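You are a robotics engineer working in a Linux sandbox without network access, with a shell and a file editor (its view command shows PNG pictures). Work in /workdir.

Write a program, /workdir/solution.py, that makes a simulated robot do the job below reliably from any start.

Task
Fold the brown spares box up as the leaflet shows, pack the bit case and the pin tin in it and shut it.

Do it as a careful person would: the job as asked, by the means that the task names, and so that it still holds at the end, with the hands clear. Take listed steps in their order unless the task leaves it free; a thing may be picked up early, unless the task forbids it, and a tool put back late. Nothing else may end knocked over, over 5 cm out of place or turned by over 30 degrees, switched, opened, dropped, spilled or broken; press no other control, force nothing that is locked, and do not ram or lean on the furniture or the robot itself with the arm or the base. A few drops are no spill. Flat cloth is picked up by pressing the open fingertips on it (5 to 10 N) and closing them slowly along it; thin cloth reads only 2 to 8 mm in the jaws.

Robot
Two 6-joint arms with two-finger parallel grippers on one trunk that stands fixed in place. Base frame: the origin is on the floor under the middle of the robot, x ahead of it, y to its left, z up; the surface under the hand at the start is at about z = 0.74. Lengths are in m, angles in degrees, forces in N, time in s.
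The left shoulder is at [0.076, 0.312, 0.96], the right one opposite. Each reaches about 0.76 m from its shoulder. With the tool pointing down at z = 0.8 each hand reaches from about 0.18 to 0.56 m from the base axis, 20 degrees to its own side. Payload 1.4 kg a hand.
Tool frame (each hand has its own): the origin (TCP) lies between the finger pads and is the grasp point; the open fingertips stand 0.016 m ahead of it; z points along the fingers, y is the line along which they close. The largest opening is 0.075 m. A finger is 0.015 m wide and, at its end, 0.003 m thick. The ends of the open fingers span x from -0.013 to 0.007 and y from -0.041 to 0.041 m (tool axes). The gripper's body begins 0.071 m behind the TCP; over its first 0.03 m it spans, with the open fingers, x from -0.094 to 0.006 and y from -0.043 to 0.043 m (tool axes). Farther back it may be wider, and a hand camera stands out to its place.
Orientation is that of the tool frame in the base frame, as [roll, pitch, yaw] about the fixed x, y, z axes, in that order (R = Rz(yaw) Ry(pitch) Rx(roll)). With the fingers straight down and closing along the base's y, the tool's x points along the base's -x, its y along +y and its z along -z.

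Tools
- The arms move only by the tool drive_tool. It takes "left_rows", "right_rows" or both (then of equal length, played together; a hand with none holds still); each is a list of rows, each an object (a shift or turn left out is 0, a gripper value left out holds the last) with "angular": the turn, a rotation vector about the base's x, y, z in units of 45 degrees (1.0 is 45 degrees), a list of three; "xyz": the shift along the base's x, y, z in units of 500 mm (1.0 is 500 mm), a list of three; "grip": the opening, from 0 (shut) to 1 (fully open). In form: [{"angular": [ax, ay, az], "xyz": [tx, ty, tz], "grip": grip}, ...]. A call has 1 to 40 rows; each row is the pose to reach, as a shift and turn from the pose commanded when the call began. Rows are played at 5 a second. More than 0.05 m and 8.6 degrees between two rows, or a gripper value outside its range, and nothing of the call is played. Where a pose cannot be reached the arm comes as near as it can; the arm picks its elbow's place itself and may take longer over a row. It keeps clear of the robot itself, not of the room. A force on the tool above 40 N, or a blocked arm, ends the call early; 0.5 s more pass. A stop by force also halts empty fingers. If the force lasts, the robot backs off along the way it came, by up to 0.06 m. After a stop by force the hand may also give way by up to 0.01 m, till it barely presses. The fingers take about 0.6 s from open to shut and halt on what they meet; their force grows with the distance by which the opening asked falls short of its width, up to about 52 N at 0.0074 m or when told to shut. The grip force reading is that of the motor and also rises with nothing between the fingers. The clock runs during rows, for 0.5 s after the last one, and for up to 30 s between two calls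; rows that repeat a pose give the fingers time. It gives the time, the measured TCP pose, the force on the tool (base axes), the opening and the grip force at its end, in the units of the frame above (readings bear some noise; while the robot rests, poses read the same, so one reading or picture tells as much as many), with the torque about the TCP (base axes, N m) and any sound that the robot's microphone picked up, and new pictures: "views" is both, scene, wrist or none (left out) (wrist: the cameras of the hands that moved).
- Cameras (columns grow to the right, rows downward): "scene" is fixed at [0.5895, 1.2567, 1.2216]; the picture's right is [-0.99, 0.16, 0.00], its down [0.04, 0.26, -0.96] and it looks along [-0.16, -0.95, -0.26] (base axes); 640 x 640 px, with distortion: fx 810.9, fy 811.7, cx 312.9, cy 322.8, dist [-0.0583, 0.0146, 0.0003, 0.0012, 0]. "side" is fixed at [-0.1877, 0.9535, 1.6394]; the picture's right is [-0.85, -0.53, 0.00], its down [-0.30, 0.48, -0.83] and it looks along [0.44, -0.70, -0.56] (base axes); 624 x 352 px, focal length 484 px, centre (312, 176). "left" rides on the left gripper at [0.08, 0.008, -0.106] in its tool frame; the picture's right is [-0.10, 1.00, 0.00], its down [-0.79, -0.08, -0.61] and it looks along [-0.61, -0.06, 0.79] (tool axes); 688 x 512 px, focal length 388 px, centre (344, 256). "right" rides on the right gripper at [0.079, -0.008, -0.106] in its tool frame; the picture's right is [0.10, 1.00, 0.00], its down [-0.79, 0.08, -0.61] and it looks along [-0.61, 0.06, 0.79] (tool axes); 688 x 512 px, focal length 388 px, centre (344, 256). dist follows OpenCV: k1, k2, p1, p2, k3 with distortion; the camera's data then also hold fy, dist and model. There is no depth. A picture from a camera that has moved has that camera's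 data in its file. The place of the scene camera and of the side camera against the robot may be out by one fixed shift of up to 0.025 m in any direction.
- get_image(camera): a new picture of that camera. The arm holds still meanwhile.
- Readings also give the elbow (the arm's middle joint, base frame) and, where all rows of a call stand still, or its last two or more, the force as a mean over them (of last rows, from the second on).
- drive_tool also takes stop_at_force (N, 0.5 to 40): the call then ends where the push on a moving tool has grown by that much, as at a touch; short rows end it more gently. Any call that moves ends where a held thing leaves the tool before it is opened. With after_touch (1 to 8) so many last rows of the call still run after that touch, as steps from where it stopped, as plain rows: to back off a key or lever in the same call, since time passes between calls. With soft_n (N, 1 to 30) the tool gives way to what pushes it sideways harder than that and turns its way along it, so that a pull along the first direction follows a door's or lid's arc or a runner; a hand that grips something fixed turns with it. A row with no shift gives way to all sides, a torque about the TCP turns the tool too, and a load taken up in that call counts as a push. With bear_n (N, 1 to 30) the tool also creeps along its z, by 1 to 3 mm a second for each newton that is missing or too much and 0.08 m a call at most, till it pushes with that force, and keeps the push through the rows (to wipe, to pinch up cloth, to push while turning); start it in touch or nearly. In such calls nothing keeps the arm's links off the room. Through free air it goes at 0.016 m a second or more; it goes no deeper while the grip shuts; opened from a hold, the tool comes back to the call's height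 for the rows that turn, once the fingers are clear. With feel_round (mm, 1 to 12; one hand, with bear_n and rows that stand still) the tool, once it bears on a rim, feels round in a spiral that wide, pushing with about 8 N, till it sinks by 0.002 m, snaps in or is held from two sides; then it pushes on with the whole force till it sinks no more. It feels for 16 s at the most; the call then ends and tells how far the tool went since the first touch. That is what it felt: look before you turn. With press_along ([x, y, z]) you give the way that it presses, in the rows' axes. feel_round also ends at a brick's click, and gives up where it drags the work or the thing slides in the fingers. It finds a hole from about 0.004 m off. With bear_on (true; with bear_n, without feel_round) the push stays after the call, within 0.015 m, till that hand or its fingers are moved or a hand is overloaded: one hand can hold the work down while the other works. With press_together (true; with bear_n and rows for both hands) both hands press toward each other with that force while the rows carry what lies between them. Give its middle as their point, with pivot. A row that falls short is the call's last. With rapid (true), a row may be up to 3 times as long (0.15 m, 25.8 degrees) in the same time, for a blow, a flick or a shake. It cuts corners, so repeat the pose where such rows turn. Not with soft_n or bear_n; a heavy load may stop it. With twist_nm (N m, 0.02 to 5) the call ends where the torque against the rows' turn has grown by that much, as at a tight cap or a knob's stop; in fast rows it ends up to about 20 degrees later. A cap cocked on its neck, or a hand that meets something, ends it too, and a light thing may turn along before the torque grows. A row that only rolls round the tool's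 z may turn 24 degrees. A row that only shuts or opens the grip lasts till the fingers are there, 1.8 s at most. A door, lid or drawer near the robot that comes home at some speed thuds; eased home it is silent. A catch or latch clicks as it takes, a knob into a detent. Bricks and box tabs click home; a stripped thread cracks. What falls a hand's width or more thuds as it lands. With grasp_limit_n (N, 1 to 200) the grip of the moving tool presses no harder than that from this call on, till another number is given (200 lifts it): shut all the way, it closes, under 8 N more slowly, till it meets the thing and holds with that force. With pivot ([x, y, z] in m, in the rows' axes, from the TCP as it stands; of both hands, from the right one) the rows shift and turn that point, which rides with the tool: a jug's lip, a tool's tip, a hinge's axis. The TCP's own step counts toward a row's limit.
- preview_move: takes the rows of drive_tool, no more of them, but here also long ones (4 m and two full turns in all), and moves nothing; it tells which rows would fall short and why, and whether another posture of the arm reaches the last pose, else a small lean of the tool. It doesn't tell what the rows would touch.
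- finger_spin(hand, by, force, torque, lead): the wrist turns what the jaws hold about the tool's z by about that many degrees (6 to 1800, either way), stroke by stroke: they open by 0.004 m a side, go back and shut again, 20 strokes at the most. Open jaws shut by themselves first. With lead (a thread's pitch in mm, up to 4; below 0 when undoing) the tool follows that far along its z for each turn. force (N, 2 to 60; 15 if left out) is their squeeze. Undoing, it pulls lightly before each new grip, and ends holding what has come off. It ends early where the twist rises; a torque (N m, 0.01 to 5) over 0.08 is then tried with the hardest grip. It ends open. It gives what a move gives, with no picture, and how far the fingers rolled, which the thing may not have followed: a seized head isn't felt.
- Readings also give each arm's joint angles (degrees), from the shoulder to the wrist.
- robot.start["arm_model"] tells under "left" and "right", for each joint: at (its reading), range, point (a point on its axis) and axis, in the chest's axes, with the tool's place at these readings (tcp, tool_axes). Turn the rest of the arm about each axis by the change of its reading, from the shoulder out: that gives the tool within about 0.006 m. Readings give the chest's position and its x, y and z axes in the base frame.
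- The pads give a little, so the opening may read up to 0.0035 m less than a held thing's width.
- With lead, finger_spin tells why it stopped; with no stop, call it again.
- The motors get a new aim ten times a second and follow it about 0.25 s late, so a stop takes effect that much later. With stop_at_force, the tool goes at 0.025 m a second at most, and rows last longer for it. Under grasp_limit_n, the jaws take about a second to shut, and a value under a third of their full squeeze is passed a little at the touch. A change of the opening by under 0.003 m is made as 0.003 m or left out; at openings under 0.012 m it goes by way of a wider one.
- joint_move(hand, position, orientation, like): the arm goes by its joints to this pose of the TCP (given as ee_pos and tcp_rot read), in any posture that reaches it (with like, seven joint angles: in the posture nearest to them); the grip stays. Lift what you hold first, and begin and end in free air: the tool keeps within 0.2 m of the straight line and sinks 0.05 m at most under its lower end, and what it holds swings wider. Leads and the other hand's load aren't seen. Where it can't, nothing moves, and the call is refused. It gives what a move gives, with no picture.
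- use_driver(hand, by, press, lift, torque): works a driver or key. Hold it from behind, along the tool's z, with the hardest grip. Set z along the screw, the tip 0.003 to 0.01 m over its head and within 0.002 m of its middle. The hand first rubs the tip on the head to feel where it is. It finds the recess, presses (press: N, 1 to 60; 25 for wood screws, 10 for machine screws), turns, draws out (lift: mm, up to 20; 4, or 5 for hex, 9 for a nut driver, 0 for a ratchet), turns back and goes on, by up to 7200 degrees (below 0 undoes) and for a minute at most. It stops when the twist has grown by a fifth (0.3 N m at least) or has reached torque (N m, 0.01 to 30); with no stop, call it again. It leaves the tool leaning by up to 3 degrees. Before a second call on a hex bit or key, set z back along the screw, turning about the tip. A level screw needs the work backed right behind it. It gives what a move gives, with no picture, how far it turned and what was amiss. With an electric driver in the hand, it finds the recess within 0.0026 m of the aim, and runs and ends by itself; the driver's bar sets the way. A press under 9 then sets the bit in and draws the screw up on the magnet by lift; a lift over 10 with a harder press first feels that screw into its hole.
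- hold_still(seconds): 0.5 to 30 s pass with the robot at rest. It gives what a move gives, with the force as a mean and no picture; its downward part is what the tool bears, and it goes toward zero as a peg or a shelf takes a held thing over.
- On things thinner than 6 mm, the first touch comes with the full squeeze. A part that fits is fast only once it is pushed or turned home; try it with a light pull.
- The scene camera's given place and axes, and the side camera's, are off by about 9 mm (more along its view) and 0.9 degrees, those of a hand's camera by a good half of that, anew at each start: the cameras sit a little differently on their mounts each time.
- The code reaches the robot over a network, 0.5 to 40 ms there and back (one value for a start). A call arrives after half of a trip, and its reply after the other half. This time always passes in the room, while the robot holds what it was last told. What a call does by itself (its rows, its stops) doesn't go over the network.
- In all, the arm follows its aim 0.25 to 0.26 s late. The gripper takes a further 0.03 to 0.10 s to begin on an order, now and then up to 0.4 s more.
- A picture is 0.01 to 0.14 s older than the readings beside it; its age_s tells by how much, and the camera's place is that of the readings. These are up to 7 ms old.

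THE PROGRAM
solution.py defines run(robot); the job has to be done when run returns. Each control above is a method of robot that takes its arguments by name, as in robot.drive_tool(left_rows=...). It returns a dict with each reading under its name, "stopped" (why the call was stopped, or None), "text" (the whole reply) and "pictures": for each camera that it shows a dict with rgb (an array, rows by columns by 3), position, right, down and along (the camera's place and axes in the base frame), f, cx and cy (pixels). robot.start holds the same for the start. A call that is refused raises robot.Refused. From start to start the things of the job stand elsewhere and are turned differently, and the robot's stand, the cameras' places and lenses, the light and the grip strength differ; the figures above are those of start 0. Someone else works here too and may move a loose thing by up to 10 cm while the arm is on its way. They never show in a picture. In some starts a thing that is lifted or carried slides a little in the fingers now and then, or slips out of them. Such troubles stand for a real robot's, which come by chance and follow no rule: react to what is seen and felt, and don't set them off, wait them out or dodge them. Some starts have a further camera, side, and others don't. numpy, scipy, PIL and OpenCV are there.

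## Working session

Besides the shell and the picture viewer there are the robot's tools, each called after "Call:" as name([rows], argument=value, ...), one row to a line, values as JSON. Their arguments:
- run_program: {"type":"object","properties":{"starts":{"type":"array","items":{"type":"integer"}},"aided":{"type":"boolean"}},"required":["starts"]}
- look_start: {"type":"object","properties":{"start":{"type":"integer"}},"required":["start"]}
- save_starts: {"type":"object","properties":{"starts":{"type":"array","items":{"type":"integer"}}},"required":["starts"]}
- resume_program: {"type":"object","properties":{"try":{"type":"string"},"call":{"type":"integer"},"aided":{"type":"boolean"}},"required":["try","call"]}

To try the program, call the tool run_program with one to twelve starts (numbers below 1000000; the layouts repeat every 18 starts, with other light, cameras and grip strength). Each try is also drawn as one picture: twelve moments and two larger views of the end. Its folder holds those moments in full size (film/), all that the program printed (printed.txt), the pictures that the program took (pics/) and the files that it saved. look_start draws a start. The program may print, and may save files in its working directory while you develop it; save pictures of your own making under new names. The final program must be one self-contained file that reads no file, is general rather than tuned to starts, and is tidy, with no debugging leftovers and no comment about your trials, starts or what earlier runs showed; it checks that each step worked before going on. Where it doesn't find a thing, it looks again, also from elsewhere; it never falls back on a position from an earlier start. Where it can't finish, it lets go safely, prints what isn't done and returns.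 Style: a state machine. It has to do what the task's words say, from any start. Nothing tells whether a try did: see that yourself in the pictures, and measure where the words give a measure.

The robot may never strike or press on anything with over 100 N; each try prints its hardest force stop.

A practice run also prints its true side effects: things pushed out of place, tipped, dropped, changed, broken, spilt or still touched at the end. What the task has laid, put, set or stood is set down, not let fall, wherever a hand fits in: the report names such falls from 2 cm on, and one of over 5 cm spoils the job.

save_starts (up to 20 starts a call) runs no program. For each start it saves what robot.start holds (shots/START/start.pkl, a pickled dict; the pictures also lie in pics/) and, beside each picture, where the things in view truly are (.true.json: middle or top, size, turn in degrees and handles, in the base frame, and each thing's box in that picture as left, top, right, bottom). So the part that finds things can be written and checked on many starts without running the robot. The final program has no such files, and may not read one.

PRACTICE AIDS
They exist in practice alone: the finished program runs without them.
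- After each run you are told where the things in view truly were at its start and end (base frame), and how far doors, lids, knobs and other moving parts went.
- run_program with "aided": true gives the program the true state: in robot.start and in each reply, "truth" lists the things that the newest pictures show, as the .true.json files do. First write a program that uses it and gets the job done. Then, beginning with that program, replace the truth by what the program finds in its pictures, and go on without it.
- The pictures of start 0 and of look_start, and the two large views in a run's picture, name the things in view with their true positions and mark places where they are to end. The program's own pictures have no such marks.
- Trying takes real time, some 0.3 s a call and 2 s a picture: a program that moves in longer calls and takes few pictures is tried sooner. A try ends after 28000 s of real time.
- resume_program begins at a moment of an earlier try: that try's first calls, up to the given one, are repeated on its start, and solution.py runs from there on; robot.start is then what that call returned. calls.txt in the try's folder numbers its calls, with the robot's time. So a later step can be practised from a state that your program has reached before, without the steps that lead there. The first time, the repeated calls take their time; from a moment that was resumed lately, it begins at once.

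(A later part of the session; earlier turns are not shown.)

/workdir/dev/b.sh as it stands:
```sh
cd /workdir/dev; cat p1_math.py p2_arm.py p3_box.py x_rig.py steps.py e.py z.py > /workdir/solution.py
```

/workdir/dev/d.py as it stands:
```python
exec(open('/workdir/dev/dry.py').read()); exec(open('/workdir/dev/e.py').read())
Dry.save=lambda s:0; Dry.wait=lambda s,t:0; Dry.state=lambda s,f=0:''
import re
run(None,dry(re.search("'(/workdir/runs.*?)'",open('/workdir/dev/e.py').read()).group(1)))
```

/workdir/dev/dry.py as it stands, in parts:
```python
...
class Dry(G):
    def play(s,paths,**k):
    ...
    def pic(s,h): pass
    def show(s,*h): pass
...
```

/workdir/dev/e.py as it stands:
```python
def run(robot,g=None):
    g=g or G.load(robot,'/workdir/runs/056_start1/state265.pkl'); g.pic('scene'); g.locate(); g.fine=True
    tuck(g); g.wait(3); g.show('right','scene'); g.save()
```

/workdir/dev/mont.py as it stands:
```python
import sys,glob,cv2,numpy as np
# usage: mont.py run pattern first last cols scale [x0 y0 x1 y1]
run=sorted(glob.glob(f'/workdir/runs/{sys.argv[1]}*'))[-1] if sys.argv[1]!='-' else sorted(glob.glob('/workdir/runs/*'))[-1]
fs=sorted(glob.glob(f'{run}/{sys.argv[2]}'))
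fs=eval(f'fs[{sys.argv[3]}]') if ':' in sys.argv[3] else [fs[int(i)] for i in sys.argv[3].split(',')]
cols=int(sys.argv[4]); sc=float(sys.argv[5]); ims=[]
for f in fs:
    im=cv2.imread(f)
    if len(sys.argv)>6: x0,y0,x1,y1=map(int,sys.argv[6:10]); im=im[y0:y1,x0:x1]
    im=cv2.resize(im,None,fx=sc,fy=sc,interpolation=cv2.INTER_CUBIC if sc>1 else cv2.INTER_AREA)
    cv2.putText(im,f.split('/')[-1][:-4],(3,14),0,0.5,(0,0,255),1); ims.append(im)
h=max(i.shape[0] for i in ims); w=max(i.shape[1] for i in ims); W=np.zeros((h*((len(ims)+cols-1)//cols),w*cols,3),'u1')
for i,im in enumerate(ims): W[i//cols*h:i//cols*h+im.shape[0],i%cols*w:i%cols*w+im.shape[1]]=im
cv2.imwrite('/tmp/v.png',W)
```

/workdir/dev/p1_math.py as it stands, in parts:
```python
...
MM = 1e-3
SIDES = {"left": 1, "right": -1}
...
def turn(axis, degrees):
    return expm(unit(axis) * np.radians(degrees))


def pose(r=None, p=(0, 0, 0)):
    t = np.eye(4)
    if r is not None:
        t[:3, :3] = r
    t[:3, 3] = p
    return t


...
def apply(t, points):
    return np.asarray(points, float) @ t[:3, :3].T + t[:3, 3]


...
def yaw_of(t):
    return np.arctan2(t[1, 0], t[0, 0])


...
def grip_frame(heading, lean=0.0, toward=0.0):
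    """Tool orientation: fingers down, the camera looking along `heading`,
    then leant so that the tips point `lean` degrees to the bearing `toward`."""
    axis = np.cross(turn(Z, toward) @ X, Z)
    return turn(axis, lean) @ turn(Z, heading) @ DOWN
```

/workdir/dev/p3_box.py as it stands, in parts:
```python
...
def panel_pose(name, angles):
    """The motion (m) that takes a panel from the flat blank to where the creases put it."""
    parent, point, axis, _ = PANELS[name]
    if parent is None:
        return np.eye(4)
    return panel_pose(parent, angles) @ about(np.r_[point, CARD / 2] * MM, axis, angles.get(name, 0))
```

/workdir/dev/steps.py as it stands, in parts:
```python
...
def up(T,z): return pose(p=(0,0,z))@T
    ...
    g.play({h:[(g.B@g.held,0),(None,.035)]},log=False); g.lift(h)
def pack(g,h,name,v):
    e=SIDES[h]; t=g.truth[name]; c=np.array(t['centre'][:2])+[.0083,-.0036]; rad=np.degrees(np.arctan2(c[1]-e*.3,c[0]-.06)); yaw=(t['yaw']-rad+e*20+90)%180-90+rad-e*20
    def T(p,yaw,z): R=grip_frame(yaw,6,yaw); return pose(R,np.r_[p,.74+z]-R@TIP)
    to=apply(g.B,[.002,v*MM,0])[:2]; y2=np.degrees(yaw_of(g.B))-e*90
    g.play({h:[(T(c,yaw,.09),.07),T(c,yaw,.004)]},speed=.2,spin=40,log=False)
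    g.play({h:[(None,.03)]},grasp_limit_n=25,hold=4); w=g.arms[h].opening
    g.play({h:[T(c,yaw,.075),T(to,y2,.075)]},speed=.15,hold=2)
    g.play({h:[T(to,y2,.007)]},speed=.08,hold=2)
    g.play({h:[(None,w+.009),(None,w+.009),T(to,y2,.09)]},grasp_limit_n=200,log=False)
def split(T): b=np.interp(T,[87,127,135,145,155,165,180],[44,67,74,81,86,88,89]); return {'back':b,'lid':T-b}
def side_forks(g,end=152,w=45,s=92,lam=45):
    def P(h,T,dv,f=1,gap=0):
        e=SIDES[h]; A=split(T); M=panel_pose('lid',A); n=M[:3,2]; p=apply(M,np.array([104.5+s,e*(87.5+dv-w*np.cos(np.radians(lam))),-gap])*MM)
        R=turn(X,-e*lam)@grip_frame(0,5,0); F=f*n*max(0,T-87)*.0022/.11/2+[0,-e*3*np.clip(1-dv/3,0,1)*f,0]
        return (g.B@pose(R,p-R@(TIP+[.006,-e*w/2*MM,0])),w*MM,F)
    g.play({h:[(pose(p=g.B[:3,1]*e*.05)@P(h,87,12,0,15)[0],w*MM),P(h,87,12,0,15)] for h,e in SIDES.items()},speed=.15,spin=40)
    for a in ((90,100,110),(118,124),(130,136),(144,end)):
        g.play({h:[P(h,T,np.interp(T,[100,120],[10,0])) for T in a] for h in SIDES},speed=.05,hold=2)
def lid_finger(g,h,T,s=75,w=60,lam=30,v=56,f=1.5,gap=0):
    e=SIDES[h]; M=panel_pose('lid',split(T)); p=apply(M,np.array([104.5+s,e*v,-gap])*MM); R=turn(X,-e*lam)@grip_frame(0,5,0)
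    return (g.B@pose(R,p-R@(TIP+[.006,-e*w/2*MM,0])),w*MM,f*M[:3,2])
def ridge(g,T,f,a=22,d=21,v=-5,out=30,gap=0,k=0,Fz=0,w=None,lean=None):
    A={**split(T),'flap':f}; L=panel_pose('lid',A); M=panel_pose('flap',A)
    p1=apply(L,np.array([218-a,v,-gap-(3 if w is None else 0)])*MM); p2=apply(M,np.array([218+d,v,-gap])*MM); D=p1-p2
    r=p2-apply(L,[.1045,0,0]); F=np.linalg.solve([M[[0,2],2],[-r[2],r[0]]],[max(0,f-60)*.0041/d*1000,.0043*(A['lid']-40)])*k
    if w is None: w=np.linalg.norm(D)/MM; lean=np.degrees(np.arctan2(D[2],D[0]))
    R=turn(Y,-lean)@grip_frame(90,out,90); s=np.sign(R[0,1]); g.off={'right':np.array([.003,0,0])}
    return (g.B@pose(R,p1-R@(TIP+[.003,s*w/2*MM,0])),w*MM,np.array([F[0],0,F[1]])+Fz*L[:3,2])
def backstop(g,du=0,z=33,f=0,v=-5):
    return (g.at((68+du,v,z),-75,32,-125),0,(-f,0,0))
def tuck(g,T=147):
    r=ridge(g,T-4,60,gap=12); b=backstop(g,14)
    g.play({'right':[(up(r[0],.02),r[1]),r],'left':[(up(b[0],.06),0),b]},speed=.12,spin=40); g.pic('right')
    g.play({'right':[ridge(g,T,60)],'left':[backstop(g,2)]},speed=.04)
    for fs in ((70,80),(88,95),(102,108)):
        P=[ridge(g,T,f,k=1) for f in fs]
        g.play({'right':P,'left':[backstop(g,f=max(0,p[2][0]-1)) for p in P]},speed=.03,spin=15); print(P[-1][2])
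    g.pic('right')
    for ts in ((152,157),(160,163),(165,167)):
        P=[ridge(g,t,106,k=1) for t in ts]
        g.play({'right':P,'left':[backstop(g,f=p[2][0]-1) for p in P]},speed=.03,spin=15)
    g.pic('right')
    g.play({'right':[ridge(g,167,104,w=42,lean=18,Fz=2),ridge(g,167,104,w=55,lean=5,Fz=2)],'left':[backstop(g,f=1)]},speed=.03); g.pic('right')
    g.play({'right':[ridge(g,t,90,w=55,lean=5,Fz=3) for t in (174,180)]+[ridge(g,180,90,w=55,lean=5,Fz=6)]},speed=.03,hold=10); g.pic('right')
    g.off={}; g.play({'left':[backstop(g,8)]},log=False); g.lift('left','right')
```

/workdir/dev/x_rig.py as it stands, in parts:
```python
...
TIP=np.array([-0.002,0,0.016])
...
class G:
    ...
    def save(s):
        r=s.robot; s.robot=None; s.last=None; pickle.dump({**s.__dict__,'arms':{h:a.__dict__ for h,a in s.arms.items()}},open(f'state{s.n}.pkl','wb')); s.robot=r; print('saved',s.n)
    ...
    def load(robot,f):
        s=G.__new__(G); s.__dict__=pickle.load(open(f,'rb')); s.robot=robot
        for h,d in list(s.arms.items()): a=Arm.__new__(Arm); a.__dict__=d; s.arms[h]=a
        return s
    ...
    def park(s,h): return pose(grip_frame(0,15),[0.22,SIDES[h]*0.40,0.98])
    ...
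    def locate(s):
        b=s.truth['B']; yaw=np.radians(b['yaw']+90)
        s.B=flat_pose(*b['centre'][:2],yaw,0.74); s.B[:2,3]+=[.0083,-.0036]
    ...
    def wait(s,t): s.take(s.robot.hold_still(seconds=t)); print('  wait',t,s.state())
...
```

View /tmp/v.png

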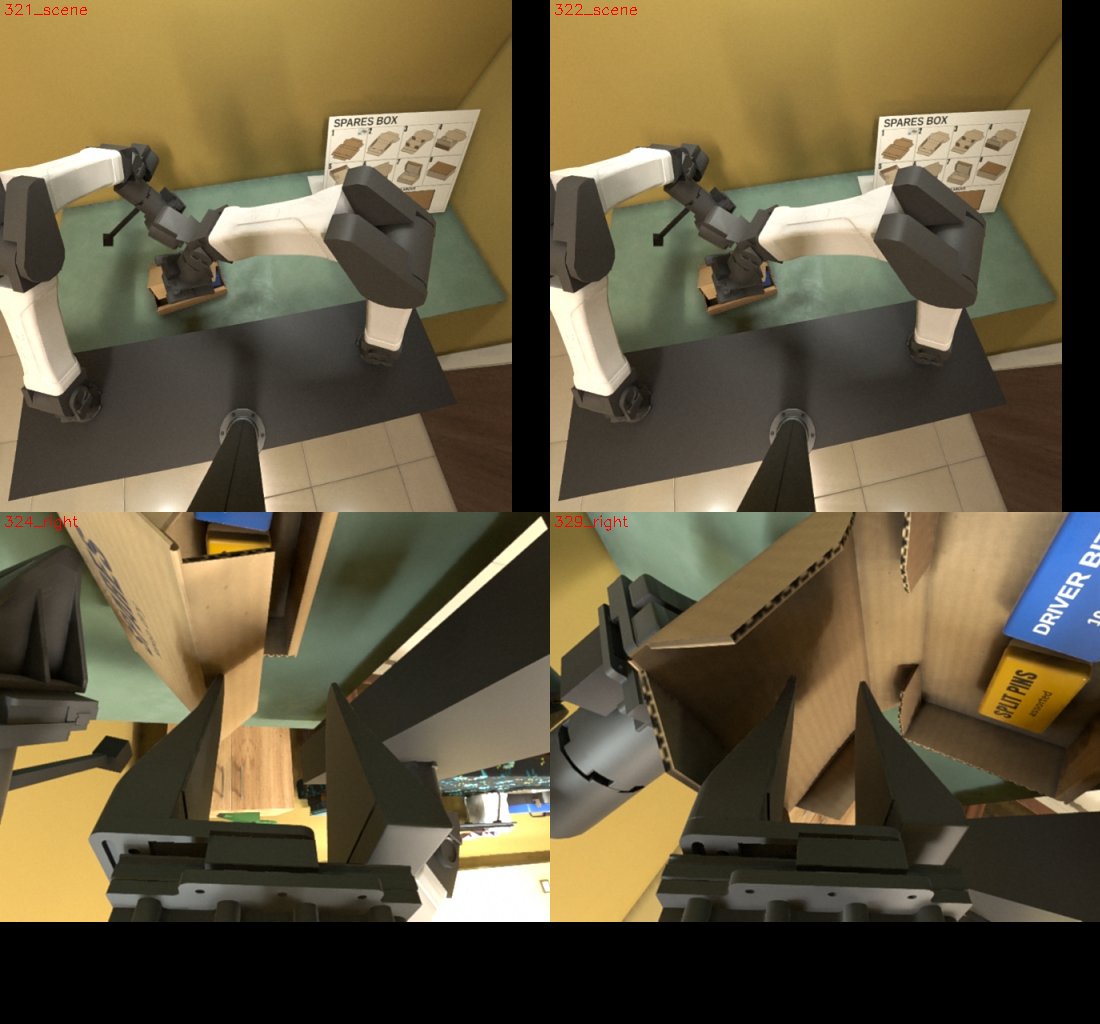

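```bash
cd /workdir; python3 - <<'EOF'
s=open('dev/steps.py').read()
a=s.index('def tuck'); b=s.index("    for fs in ((70,80)")
s=s[:a]+'''def tuck(g,T=149):
    g.play({h:[lid_finger(g,h,T+2,f=.7)] for h in SIDES},speed=.04)
    a=lid_finger(g,'right',T,f=0); r=ridge(g,T,62,gap=12)
    g.play({'left':[lid_finger(g,'left',T+2,f=1.5)],'right':[(up(a[0],.04),.06)]},speed=.08)
    g.play({'right':[(up(r[0],.01),r[1]),r]},speed=.12,spin=40); g.pic('right')
    g.play({'right':[ridge(g,T,62)]},speed=.04)
    a=lid_finger(g,'left',T,f=0); b=backstop(g,12)
    g.play({'left':[(up(a[0],.03),.06),(up(b[0],.06),0),b]},speed=.12,spin=40); g.pic('left')
    g.play({'left':[backstop(g,0)]},speed=.04)
'''+s[b:]
s=s.replace("g.play({'right':[ridge(g,167,104,w=42,lean=18,Fz=2),ridge(g,167,104,w=55,lean=5,Fz=2)],'left':[backstop(g,f=1)]},speed=.03)","g.play({'right':[ridge(g,167,104,w=42,lean=18,Fz=2),ridge(g,167,104,w=55,lean=5,Fz=2)],'left':[backstop(g,f=1)]},speed=.03,spin=15)")
open('dev/steps.py','w').write(s)
EOF
sed -i 's/056_start1\/state265/055_start1\/state240/' dev/e.py; python3 dev/d.py; sh dev/b.sh
```

```text
l: m33 camx9000 z108 y129 r: m50 camx9000 z108 y-156 gap98 | l: m37 camx9000 z120 y131 r: m52 camx9000 z131 y-134 gap107 | r: m53 camx9000 z165 y-118 gap53 | r: m57 camx9000 z165 y-82 gap51 | l: m26 camx394 z87 y45 gap43 | l: m37 camx383 z87 y42 gap57 | r: m61 camx9000 z154 y-84 l: m38 camx383 z87 y42 gap59 | [ 3.3  0.  -2.2]
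r: m58 camx9000 z145 y-85 l: m38 camx383 z87 y42 gap65 | [ 6.   0.  -3.2]
r: m53 camx9000 z137 y-86 l: m38 camx383 z87 y42 gap69 | [ 8.7  0.  -4.1]
r: m45 camx293 z115 y-87 l: m38 camx383 z87 y42 gap71 | r: m40 camx284 z97 y-86 l: m38 camx383 z87 y42 gap81 | r: m37 camx279 z85 y-87 l: m38 camx383 z87 y42 gap85 | r: m40 camx282 z93 y-86 l: m38 camx383 z87 y42 gap68 | r: m61 camx297 z112 y-82 gap68 | l: m37 camx385 z87 y43 gap69 | l: m25 camx391 z87 y44 r: m61 camx297 z112 y-82 gap75 | 
```

Call:
resume_program(try="055_start1", call=240, aided=true)

```text
start 1: the program ran to its end; ended at 581 s after 26 calls; force stops 0; side effects: spares lid is still touched; picture: runs/058_start1/film.png
truly, at the start (base frame, m): brown spares box middle [0.407, -0.049, 0.741], turned -94.0 degrees; bit case middle [0.448, -0.266, 0.749], turned -175.0 degrees; brown spares box inside top [0.409, -0.049, 0.743], turned -94.0 degrees; pin tin middle [0.47, 0.129, 0.749], turned 23.0 degrees; brown spares box right front ear middle [0.315, -0.157, 0.741], turned to -0.0 degrees (shut 90.0, open 0.0); brown spares box right side middle [0.4, -0.162, 0.741], turned to 0.0 degrees (shut 90.0, open 0.0); brown spares box right back ear middle [0.482, -0.167, 0.741], turned to 0.0 degrees (shut 90.0, open 0.0); brown spares box front wall middle [0.324, -0.044, 0.741], turned to -0.0 degrees (shut 90.0, open 0.0); brown spares box wall top middle [0.299, -0.042, 0.741], turned to -0.0 degrees (shut 90.0, open 0.0); brown spares box inner wall middle [0.275, -0.041, 0.741], turned to 0.0 degrees (shut 90.0, open 0.0); brown spares box back wall middle [0.49, -0.055, 0.741], turned to -0.0 degrees (shut 90.0, open 0.0); brown spares box right lid wing middle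 [0.564, -0.162, 0.741], turned to 0.0 degrees (shut 90.0, open 0.0); brown spares box left front ear middle [0.329, 0.069, 0.741], turned to -0.0 degrees (shut 90.0, open 0.0); brown spares box lid middle [0.568, -0.06, 0.741], turned to -0.0 degrees (shut 90.0, open 0.0); brown spares box left side middle [0.414, 0.064, 0.741], turned to 0.0 degrees (shut 90.0, open 0.0); box leaflet middle [0.533, -0.546, 0.873], turned -94.0 degrees
truly, at the end (base frame, m): brown spares box middle [0.228, 0.048, 0.741], turned -67.0 degrees; bit case middle [0.24, -0.002, 0.752], turned -72.0 degrees; brown spares box inside top [0.23, 0.049, 0.743], turned -67.0 degrees; pin tin middle [0.209, 0.07, 0.752], turned -68.0 degrees; brown spares box lid flap middle [0.267, 0.065, 0.882], turned to 87.5 degrees (shut 90.0, open 0.0); brown spares box lid middle [0.296, 0.077, 0.831], turned to 50.3 degrees (shut 90.0, open 0.0); brown spares box right lid wing middle [0.318, -0.013, 0.83], turned to 75.2 degrees (shut 90.0, open 0.0); brown spares box back wall middle [0.297, 0.077, 0.759], turned to 53.9 degrees (shut 90.0, open 0.0); brown spares box left lid wing middle [0.245, 0.154, 0.83], turned to 77.9 degrees (shut 90.0, open 0.0); brown spares box right back ear middle [0.31, 0.01, 0.763], turned to 86.3 degrees (shut 90.0, open 0.0); brown spares box left back ear middle [0.257, 0.134, 0.764], turned to 85.9 degrees (shut 90.0, open 0.0); brown spares box wall top middle [0.175, 0.025, 0.785], turned to 77.3 degrees (shut 90.0, open 0.0); brown spares box right side middle [0.265, -0.036, 0.763], turned to 89.1 degrees (shut 90.0, open 0.0); brown spares box inner wall middle [0.178, 0.026, 0.765], turned to 101.5 degrees (shut 90.0, open 0.0); brown spares box front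 wall middle [0.172, 0.023, 0.763], turned to 89.5 degrees (shut 90.0, open 0.0); brown spares box left side middle [0.192, 0.132, 0.763], turned to 88.5 degrees (shut 90.0, open 0.0)
truly, parts that move: brown spares box right front ear turns from 90 (shut) to 0 (open) degrees: -0 at the start, -0 to -0 on the way, -0 at the end; brown spares box right side turns from 90 (shut) to 0 (open) degrees: 0 at the start, 0 to 89.8 on the way, 89.1 at the end; brown spares box right back ear turns from 90 (shut) to 0 (open) degrees: 0 at the start, 0 to 97.5 on the way, 86.3 at the end; brown spares box front wall turns from 90 (shut) to 0 (open) degrees: -0 at the start, -0 to 89.5 on the way, 89.5 at the end; brown spares box wall top turns from 90 (shut) to 0 (open) degrees: -0 at the start, -0 to 77.4 on the way, 77.3 at the end; brown spares box inner wall turns from 90 (shut) to 0 (open) degrees: 0 at the start, 0 to 101.5 on the way, 101.5 at the end; brown spares box back wall turns from 90 (shut) to 0 (open) degrees: -0 at the start, -0 to 83.4 on the way, 53.9 at the end; brown spares box right lid wing turns from 90 (shut) to 0 (open) degrees: 0 at the start, 0 to 95.9 on the way, 75.2 at the end
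2.5] F [1 1 0] w 59.8 gf 0  box [-3.  1.  0.] -1 t0
#243 r tips [   8.3 -108.2   93.5] [  8.5 -56.4 123.4] F [1 1 0] w 59.8 gf 0  box [-3.  1.  0.] -1 t0
#244 r tips [ -2.6  -1.4 108.5] [-56.5  -1.5 106.3] F [0 0 1] w 53.9 gf 0  box [-3.  1.  0.] -1 t0
#246 r tips [-10.4  -2.2  98.1] [-50.7  -2.3  96.1] F [0 0 0] w 40.3 gf 0  box [-3.  1.  0.] -1 t0
#247 l tips [79.1 -5.7 33.6] F [-1  1  0] w 0.0 gf 38  box [-3.  1.  0.] -1 t0
#249 l tips [67.7 -4.3 31.1] F [ 1 -1 -1] w 0.0 gf 38 ls=88.5 box [-3.  1.  0.] -1 t0
#250 r tips [-8.  -4.5 94.9] [-44.7  -4.3  87.4] F [-1  0  1] w 37.4 gf 1 l=69.7 lf=83.8 box [-3.  1.  0.] -1 t0
#250 l tips [65.6 -4.2 32.6] F [3 0 1] w 0.0 gf 38  box [-3.  1.  0.] -1 t0
[ 3.3  0.  -2.2]
#251 r tips [-5.5 -4.8 95.4] [-38.3  -4.6  84.1] F [-3  0  2] w 34.7 gf 2 lf=107.1 box [-3.  1.  0.] -1 t0
#251 l tips [64.4 -3.9 32.5] F [ 6  1 -1] w 0.0 gf 38  box [-3.  1.  0.] -1 t0
[ 6.   0.  -3.2]
#252 r tips [  3.9 -11.9  98. ] [-22.2 -11.2  84.4] F [-3  0  2] w 29.4 gf 1 bw=76.9 l=61.7 lf=142.9 box [-19.  -4.   1.] 8 t0
#252 l tips [50.2  1.9 34.5] F [ 5  2 -3] w 0.0 gf 38  box [-19.  -4.   1.] 8 t0
[ 8.7  0.  -4.1]
#254 r tips [ 10.8 -10.  106. ] [-12.3  -8.3  87.8] F [-1  0  2] w 29.4 gf 3 bw=67.3 llw=78.2 l=56.9 lf=146.5 rlw=78.7 box [-39.  -7.   0.] 13 t0
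#254 l tips [35.9  6.  33.1] F [ 3  0 -1] w 0.0 gf 38  box [-39.  -7.   0.] 13 t0
#255 r tips [ 10.7  -9.7 108.5] [-9.7 -7.2 87.5] F [0 1 4] w 29.4 gf 1 bw=67.8 lf=153.4 rlw=78.4 box [-41.  -7.   1.] 13 t0
#255 l tips [33.2  6.4 33.2] F [ 2  1 -1] w 0.0 gf 38  box [-41.  -7.   1.] 13 t0
#256 r tips [ 10.2  -8.2 111.2] [-8.3 -5.1 88.6] F [-2  0  4] w 29.4 gf 2 lf=158.9 box [-43.  -6.   1.] 12 t0
#256 l tips [31.5  6.7 33.4] F [ 3  1 -2] w 0.0 gf 38  box [-43.  -6.   1.] 12 t0
#258 r tips [ 1.9  6.2 88.5] [-52.6   6.8  77.5] F [1 0 4] w 55.6 gf 4 bw=54.5 lbe=86.0 l=63.9 lf=97.5 rbe=86.4 rlw=76.3 rs=89.1 box [-60.  -5.   0.] 14 t0
#258 l tips [56.7 -3.9 31.9] F [-1  0 -1] w 0.0 gf 38  box [-60.  -5.   0.] 14 t0
#260 r tips [ 6.6  9.8 75. ] [-47.4  10.8  61.9] F [3 0 7] w 55.6 gf 2 bw=49.3 lbe=85.3 l=69.7 lf=104.6 rlw=75.3 box [-61.  -4.   0.] 14 t0
  >> stopped in row 7 (right hand): the held thing left the tool; the commanded pose is now the measured one []
  wait 3 bw=53.9 lbe=85.9 l=50.3 lf=87.5 box [-100.  -15.    0.] 11 t0
    bw=53.9 fw=89.5 iw=101.5 lbe=85.9 lfe=89.5 llw=77.9 ls=88.5 l=50.3 lf=87.5 rbe=86.3 rfe=89.5 rlw=75.2 rs=89.1 wt=77.3 box [-100.  -15.    0.] 11 t0
saved 266
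```

```bash
cd /workdir; sed -i 's/ridge(g,T,f,k=1)/ridge(g,T,f,k=.45)/; s/ridge(g,t,106,k=1)/ridge(g,t,104,k=.45)/; s/((70,80),(88,95),(102,108))/((70,80),(88,95),(100,104))/' dev/steps.py; sh dev/b.sh
```

```text
(no output)
```

Call:
resume_program(try="055_start1", call=240, aided=true)

```text
start 1: the program ran to its end; ended at 580 s after 26 calls; force stops 0; side effects: none; picture: runs/059_start1/film.png
truly, at the start (base frame, m): brown spares box middle [0.407, -0.049, 0.741], turned -94.0 degrees; bit case middle [0.448, -0.266, 0.749], turned -175.0 degrees; brown spares box inside top [0.409, -0.049, 0.743], turned -94.0 degrees; pin tin middle [0.47, 0.129, 0.749], turned 23.0 degrees; brown spares box right front ear middle [0.315, -0.157, 0.741], turned to -0.0 degrees (shut 90.0, open 0.0); brown spares box right side middle [0.4, -0.162, 0.741], turned to 0.0 degrees (shut 90.0, open 0.0); brown spares box right back ear middle [0.482, -0.167, 0.741], turned to 0.0 degrees (shut 90.0, open 0.0); brown spares box front wall middle [0.324, -0.044, 0.741], turned to -0.0 degrees (shut 90.0, open 0.0); brown spares box wall top middle [0.299, -0.042, 0.741], turned to -0.0 degrees (shut 90.0, open 0.0); brown spares box inner wall middle [0.275, -0.041, 0.741], turned to 0.0 degrees (shut 90.0, open 0.0); brown spares box back wall middle [0.49, -0.055, 0.741], turned to -0.0 degrees (shut 90.0, open 0.0); brown spares box right lid wing middle [0.564, -0.162, 0.741], turned to 0.0 degrees (shut 90.0, open 0.0); brown spares box left front ear middle [0.329, 0.069, 0.741], turned to -0.0 degrees (shut 90.0, open 0.0); brown spares box lid middle [0.568, -0.06, 0.741], turned to -0.0 degrees (shut 90.0, open 0.0); brown spares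 box left side middle [0.414, 0.064, 0.741], turned to 0.0 degrees (shut 90.0, open 0.0); box leaflet middle [0.533, -0.546, 0.873], turned -94.0 degrees
truly, at the end (base frame, m): brown spares box middle [0.316, 0.087, 0.741], turned -79.0 degrees; bit case middle [0.314, 0.037, 0.752], turned -86.0 degrees; brown spares box lid flap middle [0.268, 0.078, 0.791], turned to 91.6 degrees (shut 90.0, open 0.0); brown spares box wall top middle [0.258, 0.076, 0.785], turned to 77.3 degrees (shut 90.0, open 0.0); brown spares box lid middle [0.325, 0.089, 0.796], turned to 82.3 degrees (shut 90.0, open 0.0); brown spares box back wall middle [0.378, 0.1, 0.763], turned to 85.8 degrees (shut 90.0, open 0.0); brown spares box inner wall middle [0.262, 0.076, 0.765], turned to 101.5 degrees (shut 90.0, open 0.0); brown spares box front wall middle [0.255, 0.075, 0.763], turned to 89.4 degrees (shut 90.0, open 0.0); brown spares box right side middle [0.334, -0.003, 0.763], turned to 89.7 degrees (shut 90.0, open 0.0); brown spares box left side middle [0.297, 0.177, 0.763], turned to 88.5 degrees (shut 90.0, open 0.0)
truly, parts that move: brown spares box right front ear turns from 90 (shut) to 0 (open) degrees: -0 at the start, -0 to 89.6 on the way, 89.5 at the end; brown spares box right side turns from 90 (shut) to 0 (open) degrees: 0 at the start, 0 to 89.8 on the way, 89.7 at the end; brown spares box right back ear turns from 90 (shut) to 0 (open) degrees: 0 at the start, 0 to 97.5 on the way, 89 at the end; brown spares box front wall turns from 90 (shut) to 0 (open) degrees: -0 at the start, -0 to 89.5 on the way, 89.4 at the end; brown spares box wall top turns from 90 (shut) to 0 (open) degrees: -0 at the start, -0 to 77.4 on the way, 77.3 at the end; brown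 spares box inner wall turns from 90 (shut) to 0 (open) degrees: 0 at the start, 0 to 101.5 on the way, 101.5 at the end; brown spares box back wall turns from 90 (shut) to 0 (open) degrees: -0 at the start, -0 to 85.8 on the way, 85.8 at the end; brown spares box right lid wing turns from 90 (shut) to 0 (open) degrees: 0 at the start, 0 to 95.9 on the way, 87.4 at the end
 52.1] F [ 0  0 -2] w 59.8 gf 0 bw=83.0 iw=101.5 llw=86.1 rlw=87.3 rs=89.8 box [-3.  1.  0.] -1 t0
#242 r tips [   5.7 -104.6   52.7] [  5.4 -53.2  83.2] F [0 1 0] w 59.8 gf 0  box [-3.  1.  0.] -1 t0
#243 l tips [ 5.  56.6 81.9] [  4.6 108.6  52.3] F [0 0 0] w 59.8 gf 0  box [-3.  1.  0.] -1 t0
#243 r tips [   6.7 -107.5   93.7] [  6.8 -55.8 123.6] F [-1  0  0] w 59.8 gf 0  box [-3.  1.  0.] -1 t0
#244 r tips [ -2.8  -1.1 108.5] [-56.6  -1.3 106.2] F [0 0 1] w 53.9 gf 0  box [-3.  1.  0.] -1 t0
#246 r tips [-10.5  -2.2  98.3] [-50.3  -2.3  96.4] F [ 0 -1  1] w 39.9 gf 0  box [-3.  1.  0.] -1 t0
#247 l tips [78.6 -5.6 33.5] F [-1  0  1] w 0.0 gf 39  box [-3.  1.  0.] -1 t0
#249 l tips [67.3 -5.2 31.5] F [ 1 -1 -1] w 0.0 gf 38 ls=88.5 box [-3.  1.  0.] -1 t0
#250 r tips [-11.   -3.4  95.8] [-47.4  -3.3  88.7] F [ 0 -1  1] w 37.1 gf 1 l=69.9 lf=76.7 box [-3.  2.  0.] -1 t0
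#250 l tips [67.  -4.9 31.8] F [0 0 1] w 0.0 gf 39  box [-3.  2.  0.] -1 t0
[ 1.5  0.  -1. ]
#251 r tips [-11.4  -3.9  94.9] [-44.1  -3.8  84.3] F [-1  0  1] w 34.3 gf 1 bw=83.6 l=70.7 lf=90.9 box [-3.  2.  0.] -1 t0
#251 l tips [65.9 -4.4 31.9] F [ 2  1 -1] w 0.0 gf 39  box [-3.  2.  0.] -1 t0
[ 2.7  0.  -1.4]
#252 r tips [-12.9  -4.1  94.3] [-42.1  -4.   82.5] F [-3  0  2] w 31.5 gf 1 lf=98.8 box [-2.  1.  0.] -1 t0
#252 l tips [65.7 -4.4 31.9] F [3 2 0] w 0.0 gf 38  box [-2.  1.  0.] -1 t0
[ 3.5  0.  -1.7]
#254 r tips [-19.   -4.2  86.3] [-46.   -4.   70.1] F [-4 -1  2] w 31.5 gf 1 bw=84.8 l=76.2 lf=99.7 box [-2.  1.  0.] -1 t0
#254 l tips [65.5 -4.4 32.1] F [3 1 1] w 0.0 gf 39  box [-2.  1.  0.] -1 t0
#255 r tips [-23.2  -3.7  77.9] [-48.4  -3.6  58.9] F [-3  0  2] w 31.5 gf 1 bw=85.6 l=81.1 box [-2.  1.  0.] -1 t0
#255 l tips [65.4 -4.2 32.2] F [3 0 0] w 0.0 gf 38  box [-2.  1.  0.] -1 t0
#256 r tips [-24.3  -3.3  75.5] [-47.8  -3.   54.6] F [-2 -1  3] w 31.5 gf 1 l=82.2 lf=104.8 box [-2.  1.  0.] -1 t0
#256 l tips [65.4 -4.2 32.2] F [ 2  1 -1] w 0.0 gf 39  box [-2.  1.  0.] -1 t0
#258 r tips [-22.2  -4.3  68.6] [-76.8  -4.   62.8] F [ 0 -1  2] w 54.9 gf 1 fw=89.4 lf=91.6 box [-8.  1.  0.] -1 t0
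#258 l tips [62.1 -2.6 32.2] F [0 0 0] w 0.0 gf 39  box [-8.  1.  0.] -1 t0
#260 r tips [-23.3  -3.4  65.5] [-77.8  -2.5  59. ] F [-4 -3 16] w 54.9 gf 0 l=82.9 lf=91.4 box [-8.  2.  0.] -1 t0
  wait 3 l=82.3 lf=91.6 box [-6.  4.  0.] -1 t0
    bw=85.8 fw=89.4 iw=101.5 lbe=88.9 lfe=89.5 llw=86.1 ls=88.5 l=82.3 lf=91.6 rbe=89.0 rfe=89.5 rlw=87.4 rs=89.7 wt=77.3 box [-6.  4.  0.] -1 t0
saved 266
```

```bash
cd /workdir; python3 dev/mont.py - 'pics/*right.png' -4: 2 1
```

```text
(no output)
```

View /tmp/v.png

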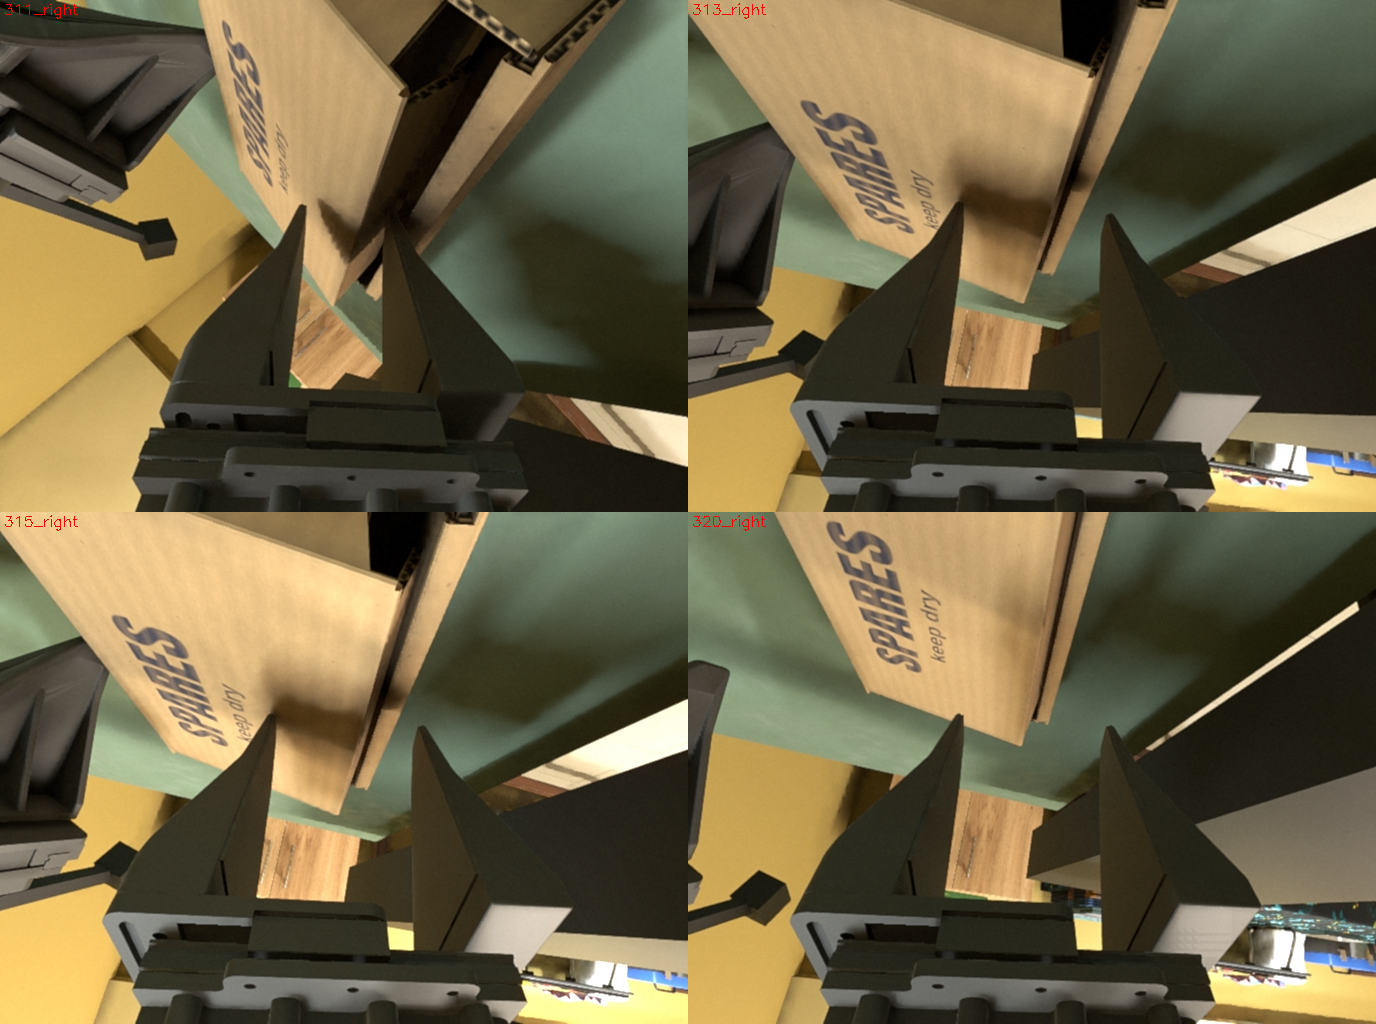

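```bash
cd /workdir; python3 - <<'EOF'
s=open('dev/steps.py').read()
a=s.index('def pack'); b=s.index('def split')
s=s[:a]+'''def pack(g,h,name,v,lean=18):
    e=SIDES[h]; t=g.truth[name]; c=np.array(t['centre'][:2])+[.0083,-.0036]; rad=np.degrees(np.arctan2(c[1]-e*.3,c[0]-.06)); yaw=(t['yaw']-rad+90)%180-90+rad
    def T(p,yaw,z): R=grip_frame(yaw,lean,yaw); return pose(R,np.r_[p,.74+z]-R@TIP)
    to=apply(g.B,[0,v*MM,0])[:2]; y2=np.degrees(yaw_of(g.B)); via=apply(g.B,[-.02,e*.15,0])[:2]; via2=apply(g.B,[-.02,v*MM,0])[:2]
    g.play({h:[(T(c,yaw,.09),.07),T(c,yaw,.005)]},speed=.2,spin=40,log=False)
    g.play({h:[(None,.03)]},grasp_limit_n=25,hold=4); w=g.arms[h].opening
    g.play({h:[T(c,yaw,.07),T(via,y2,.07),T(via2,y2,.07)]},speed=.15,hold=2)
    g.play({h:[T(to,y2,.04),T(to,y2,.008)]},speed=.08,hold=2)
    g.play({h:[(None,w+.009),(None,w+.009),T(to,y2,.03),T(via2,y2,.07),T(via,y2,.09)]},grasp_limit_n=200)
'''+s[b:]
a=s.index('def side_forks'); b=s.index('def lid_finger')
s=s[:a]+'''def side_forks(g,end=152,s2=66,r=16,dv1=30):
    def P(h,T,dv,f=1,gap=0):
        e=SIDES[h]; M=panel_pose('lid',split(T)); n=M[:3,2]; t=np.radians(T)
        r2=np.interp(T,[87,118],[-2,r]); dz=min(33,(r2+np.interp(T,[118,130],[0,2]))/max(.01,-np.cos(t))) if T>118 else 33
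        p=apply(M,np.array([104.5+s2,e*(87+dv),r2-gap])*MM); w=np.hypot(dz,dv1); R=turn(X,-e*np.degrees(np.arctan2(dz,dv1)))@grip_frame(0,5,0)
        F=f*n*max(0,T-87)*.0022/.09/2+[0,-e*2*np.clip(1-dv/3,0,1)*f,0]
        return (g.B@pose(R,p-R@(TIP+[np.interp(T,[87,125],[.006,.003]),e*w/2*MM,0])),w*MM,F)
    g.play({h:[(pose(p=g.B[:3,1]*e*.05)@P(h,87,12,0,15)[0],.045),P(h,87,12,0,15)] for h,e in SIDES.items()},speed=.15,spin=40)
    for a in ((90,100,110),(118,124),(130,136),(144,end)):
        g.play({h:[P(h,T,np.interp(T,[100,120],[11,0])) for T in a] for h in SIDES},speed=.05,hold=2)
'''+s[b:]
open('dev/steps.py','w').write(s)
EOF
cat > dev/e.py <<'EOF'
def run(robot,g=None):
    g=g or G.load(robot,'/workdir/runs/054_start1/state216.pkl'); g.pic('scene'); g.locate()
    g.play({h:[g.park(h)] for h in SIDES},speed=.2,log=False); g.pic('scene')
    pack(g,'right','bit case',-35); g.play({'right':[g.park('right')]},speed=.2,log=False)
    pack(g,'left','pin tin',37); g.play({'left':[g.park('left')]},speed=.2,log=False); g.show('scene'); g.locate(); g.save()
    side_forks(g); g.show('scene'); g.save(); g.locate(); g.fine=True
    tuck(g); g.wait(3); g.show('right','scene'); g.save()
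EOF
sed -i 's/^Dry.save=/Dry.locate=Dry.save=/' dev/d.py; python3 dev/d.py; sh dev/b.sh
```

```text
l: m17 camx9000 z251 y116 r: m19 camx9000 z186 y-443 gap164 | r: m32 camx341 z85 y-430 gap603 | r: m64 camx341 z85 y-316 gap622 | r: m50 camx341 z102 y-316 gap301 | r: m51 camx221 z88 y-10 gap302 | r: m50 camx221 z88 y-130 gap301 | r: m19 camx9000 z204 y-443 gap473 | l: m24 camx183 z85 y264 gap628 | l: m24 camx183 z85 y284 gap653 | l: m25 camx183 z102 y63 gap419 | l: m48 camx208 z88 y63 gap420 | l: m33 camx208 z88 y58 gap419 | l: m17 camx9000 z204 y222 gap571 | l: m23 camx9000 z139 y162 r: m26 camx9000 z139 y-376 gap134 | l: m41 camx9000 z139 y144 r: m42 camx9000 z139 y-172 gap120 | l: m42 camx9000 z132 y135 r: m43 camx9000 z132 y-170 gap109 | l: m41 camx9000 z130 y132 r: m47 camx9000 z130 y-163 gap109 | l: m38 camx9000 z120 y129 r: m53 camx9000 z120 y-152 gap109 | l: m38 camx9000 z120 y122 r: m59 camx9000 z120 y-140 gap93 | l: m40 camx9000 z120 y129 r: m54 camx9000 z131 y-138 gap107 | r: m54 camx9000 z165 y-121 gap53 | r: m58 camx9000 z165 y-84 gap51 | l: m23 camx402 z87 y38 gap43 | l: m34 camx390 z87 y36 gap57 | r: m61 camx9000 z154 y-86 l: m36 camx390 z87 y36 gap59 | [ 1.5  0.  -1. ]
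r: m58 camx9000 z145 y-87 l: m36 camx390 z87 y36 gap65 | [ 2.7  0.  -1.4]
r: m55 camx9000 z139 y-88 l: m36 camx390 z87 y36 gap68 | [ 3.5  0.  -1.7]
r: m46 camx292 z117 y-88 l: m36 camx390 z87 y36 gap70 | r: m41 camx283 z99 y-88 l: m36 camx390 z87 y36 gap81 | r: m38 camx277 z86 y-89 l: m36 camx390 z87 y36 gap85 | r: m41 camx281 z94 y-88 l: m36 camx390 z87 y36 gap68 | r: m60 camx295 z112 y-84 gap68 | l: m34 camx392 z87 y37 gap69 | l: m22 camx398 z87 y38 r: m60 camx295 z112 y-84 gap75 | 
```

```bash
cd /workdir; sed -i "s/def pack(g,h,name,v,lean=18)/def pack(g,h,name,v,lean=15,u=0)/; s/to=apply(g.B,\[0,v\*MM,0\])\[:2\]; y2=np.degrees(yaw_of(g.B)); via/to=apply(g.B,[u*MM,v*MM,0])[:2]; y2=np.degrees(yaw_of(g.B)); via/" dev/steps.py; sed -i "s/'pin tin',37)/'pin tin',37,7,-10)/" dev/e.py; python3 dev/d.py | head -c 700; sh dev/b.sh
```

```text
l: m17 camx9000 z251 y116 r: m19 camx9000 z186 y-443 gap164 | r: m31 camx346 z87 y-430 gap603 | r: m67 camx346 z87 y-316 gap622 | r: m46 camx346 z103 y-316 gap300 | r: m47 camx230 z90 y-10 gap300 | r: m46 camx225 z90 y-129 gap300 | r: m19 camx9000 z206 y-443 gap473 | l: m25 camx202 z90 y264 gap628 | l: m35 camx202 z90 y284 gap653 | l: m36 camx202 z107 y63 gap426 | l: m49 camx222 z93 y64 gap427 | l: m43 camx222 z93 y60 gap426 | l: m17 camx9000 z208 y221 gap573 | l: m23 camx9000 z139 y162 r: m26 camx9000 z139 y-376 gap134 | l: m41 camx9000 z139 y144 r: m42 camx9000 z139 y-172 gap120 | l: m42 camx9000 z132 y135 r: m43 camx9000 z132 y-170 gap109 | l: m41 camx9000 z130 y132 r: m47 camx9000 z130 y
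```

Call:
resume_program(try="054_start1", call=216, aided=true)

```text
start 1: the program ran to its end; ended at 579 s after 47 calls; force stops 0; side effects: none; picture: runs/060_start1/film.png
truly, at the start (base frame, m): brown spares box middle [0.407, -0.049, 0.741], turned -94.0 degrees; bit case middle [0.448, -0.266, 0.749], turned -175.0 degrees; brown spares box inside top [0.409, -0.049, 0.743], turned -94.0 degrees; pin tin middle [0.47, 0.129, 0.749], turned 23.0 degrees; brown spares box right front ear middle [0.315, -0.157, 0.741], turned to -0.0 degrees (shut 90.0, open 0.0); brown spares box right side middle [0.4, -0.162, 0.741], turned to 0.0 degrees (shut 90.0, open 0.0); brown spares box right back ear middle [0.482, -0.167, 0.741], turned to 0.0 degrees (shut 90.0, open 0.0); brown spares box front wall middle [0.324, -0.044, 0.741], turned to -0.0 degrees (shut 90.0, open 0.0); brown spares box wall top middle [0.299, -0.042, 0.741], turned to -0.0 degrees (shut 90.0, open 0.0); brown spares box inner wall middle [0.275, -0.041, 0.741], turned to 0.0 degrees (shut 90.0, open 0.0); brown spares box back wall middle [0.49, -0.055, 0.741], turned to -0.0 degrees (shut 90.0, open 0.0); brown spares box right lid wing middle [0.564, -0.162, 0.741], turned to 0.0 degrees (shut 90.0, open 0.0); brown spares box left front ear middle [0.329, 0.069, 0.741], turned to -0.0 degrees (shut 90.0, open 0.0); brown spares box lid middle [0.568, -0.06, 0.741], turned to -0.0 degrees (shut 90.0, open 0.0); brown spares box left side middle [0.414, 0.064, 0.741], turned to 0.0 degrees (shut 90.0, open 0.0); box leaflet middle [0.533, -0.546, 0.873], turned -94.0 degrees
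truly, at the end (base frame, m): brown spares box middle [0.312, 0.074, 0.741], turned -78.0 degrees; brown spares box inside top [0.314, 0.075, 0.743], turned -78.0 degrees; pin tin middle [0.298, 0.108, 0.752], turned 11.0 degrees; brown spares box wall top middle [0.255, 0.063, 0.785], turned to 77.3 degrees (shut 90.0, open 0.0); brown spares box back wall middle [0.373, 0.087, 0.763], turned to 88.3 degrees (shut 90.0, open 0.0); brown spares box inner wall middle [0.258, 0.063, 0.765], turned to 101.5 degrees (shut 90.0, open 0.0); brown spares box lid middle [0.318, 0.076, 0.781], turned to 95.0 degrees (shut 90.0, open 0.0); brown spares box front wall middle [0.251, 0.062, 0.763], turned to 89.5 degrees (shut 90.0, open 0.0); brown spares box lid flap middle [0.263, 0.064, 0.761], turned to 84.8 degrees (shut 90.0, open 0.0); brown spares box left back ear middle [0.355, 0.152, 0.763], turned to 91.1 degrees (shut 90.0, open 0.0); brown spares box right lid wing middle [0.334, -0.011, 0.765], turned to 87.8 degrees (shut 90.0, open 0.0); brown spares box right side middle [0.33, -0.015, 0.763], turned to 91.6 degrees (shut 90.0, open 0.0); brown spares box left lid wing middle [0.299, 0.161, 0.765], turned to 87.5 degrees (shut 90.0, open 0.0); brown spares box left side middle [0.294, 0.164, 0.763], turned to 89.8 degrees (shut 90.0, open 0.0)
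truly, parts that move: brown spares box right front ear turns from 90 (shut) to 0 (open) degrees: -0 at the start, -0 to 89.6 on the way, 89.6 at the end; brown spares box right side turns from 90 (shut) to 0 (open) degrees: 0 at the start, 0 to 91.8 on the way, 91.6 at the end; brown spares box right back ear turns from 90 (shut) to 0 (open) degrees: 0 at the start, 0 to 113.1 on the way, 89.2 at the end; brown spares box front wall turns from 90 (shut) to 0 (open) degrees: -0 at the start, -0 to 89.5 on the way, 89.5 at the end; brown spares box wall top turns from 90 (shut) to 0 (open) degrees: -0 at the start, -0 to 77.4 on the way, 77.3 at the end; brown spares box inner wall turns from 90 (shut) to 0 (open) degrees: 0 at the start, 0 to 101.5 on the way, 101.5 at the end; brown spares box back wall turns from 90 (shut) to 0 (open) degrees: -0 at the start, -0 to 88.6 on the way, 88.3 at the end; brown spares box right lid wing turns from 90 (shut) to 0 (open) degrees: 0 at the start, 0 to 99.5 on the way, 87.8 at the end
7 lbe=88.7 llw=85.9 l=64.7 rbe=89.2 rlw=89.7 box [-7. -2.  0.] 1 t0
#239 r tips [  10.4 -107.6   57.2] [ 10.3 -55.4  87.9] F [0 0 0] w 60.5 gf 0  box [-7. -2.  0.] 1 t0
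#240 l tips [ 8.3 55.8 85.3] [  8.6 107.9  55. ] F [1 1 1] w 60.2 gf 0  box [-7. -2.  0.] 1 t0
#240 r tips [   9.2 -109.2   93.1] [  9.3 -56.8 123.2] F [0 0 0] w 60.5 gf 0  box [-7. -2.  0.] 1 t0
#241 r tips [ -3.6  -2.  107.8] [-55.   -2.1 105.7] F [0 0 1] w 51.4 gf 0 iw=101.5 ls=88.5 box [-7. -2.  0.] 1 t0
#243 r tips [-10.7  -2.   99.8] [-50.9  -2.2  97.8] F [ 1 -2  1] w 40.3 gf 0 lf=75.2 box [-6. -2.  0.] 1 t0
#244 l tips [79.8 -5.5 34.7] F [1 0 0] w 0.0 gf 41 bw=81.5 box [-6. -2.  0.] 1 t0
#246 l tips [67.5 -4.4 32.5] F [ 3 -1  0] w 0.0 gf 40  box [-6. -2.  0.] 1 t0
#247 r tips [-8.1 -2.1 98.6] [-44.7  -2.1  91. ] F [-1  0  2] w 37.4 gf 0 l=66.1 lf=88.9 box [-4. -1.  0.] 1 t0
#247 l tips [65.7 -4.4 32.3] F [0 1 0] w 0.0 gf 40  box [-4. -1.  0.] 1 t0
[ 1.5  0.  -1. ]
#248 r tips [-9.4 -2.7 96.8] [-42.2  -2.7  85.7] F [-2  0  1] w 34.7 gf 0 bw=82.7 l=67.6 lf=98.3 box [-4. -1.  0.] 1 t0
#248 l tips [65.  -4.1 32.9] F [ 1  1 -1] w 0.0 gf 41  box [-4. -1.  0.] 1 t0
[ 2.7  0.  -1.4]
#249 r tips [-9.5 -3.  96.5] [-39.4  -2.9  83.8] F [-3  0  0] w 32.5 gf 0 lf=106.8 box [-3. -1.  0.] 1 t0
#249 l tips [64.6 -4.  33. ] F [2 0 0] w 0.0 gf 40  box [-3. -1.  0.] 1 t0
[ 3.5  0.  -1.7]
#251 r tips [-15.7  -3.3  88.6] [-43.4  -2.8  71.7] F [-2  1  2] w 32.5 gf 1 bw=84.1 l=73.1 lf=108.0 box [-3. -1.  0.] 1 t0
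#251 l tips [64.3 -3.9 33. ] F [2 1 0] w 0.0 gf 41  box [-3. -1.  0.] 1 t0
#252 r tips [-20.8  -3.   80. ] [-46.6  -2.6  60.3] F [-3 -1  2] w 32.5 gf 1 bw=85.1 llw=86.6 l=78.1 box [-3. -1.  0.] 1 t0
#252 l tips [64.  -3.7 33.1] F [2 0 0] w 0.0 gf 40  box [-3. -1.  0.] 1 t0
#253 r tips [-23.3  -3.   74.1] [-47.6  -2.6  52.6] F [-4  0  0] w 32.5 gf 0 bw=85.7 l=81.6 rlw=89.3 box [-3. -1.  0.] 1 t0
#253 l tips [64.  -3.7 33.1] F [1 1 0] w 0.0 gf 40  box [-3. -1.  0.] 1 t0
#255 r tips [-22.7  -4.5  67.9] [-77.7  -4.6  62.3] F [0 0 1] w 55.3 gf 1 lf=91.7 box [-9. -3.  0.] 2 t0
#255 l tips [61.  -3.6 33.4] F [0 0 0] w 0.0 gf 40  box [-9. -3.  0.] 2 t0
#257 r tips [-27.6  -4.   46.2] [-82.6  -4.   40.6] F [1 0 6] w 55.3 gf 0 bw=88.6 lbe=91.6 llw=87.5 ls=89.7 l=94.7 lf=85.1 rlw=87.8 box [-9. -3.  0.] 2 t0
  wait 3 bw=88.3 lbe=91.1 box [-9. -3.  0.] 2 t0
    bw=88.3 fw=89.5 iw=101.5 lbe=91.1 lfe=89.6 llw=87.5 ls=89.8 l=95.0 lf=84.8 rbe=89.2 rfe=89.6 rlw=87.8 rs=91.6 wt=77.3 box [-9. -3.  0.] 2 t0
saved 263
```

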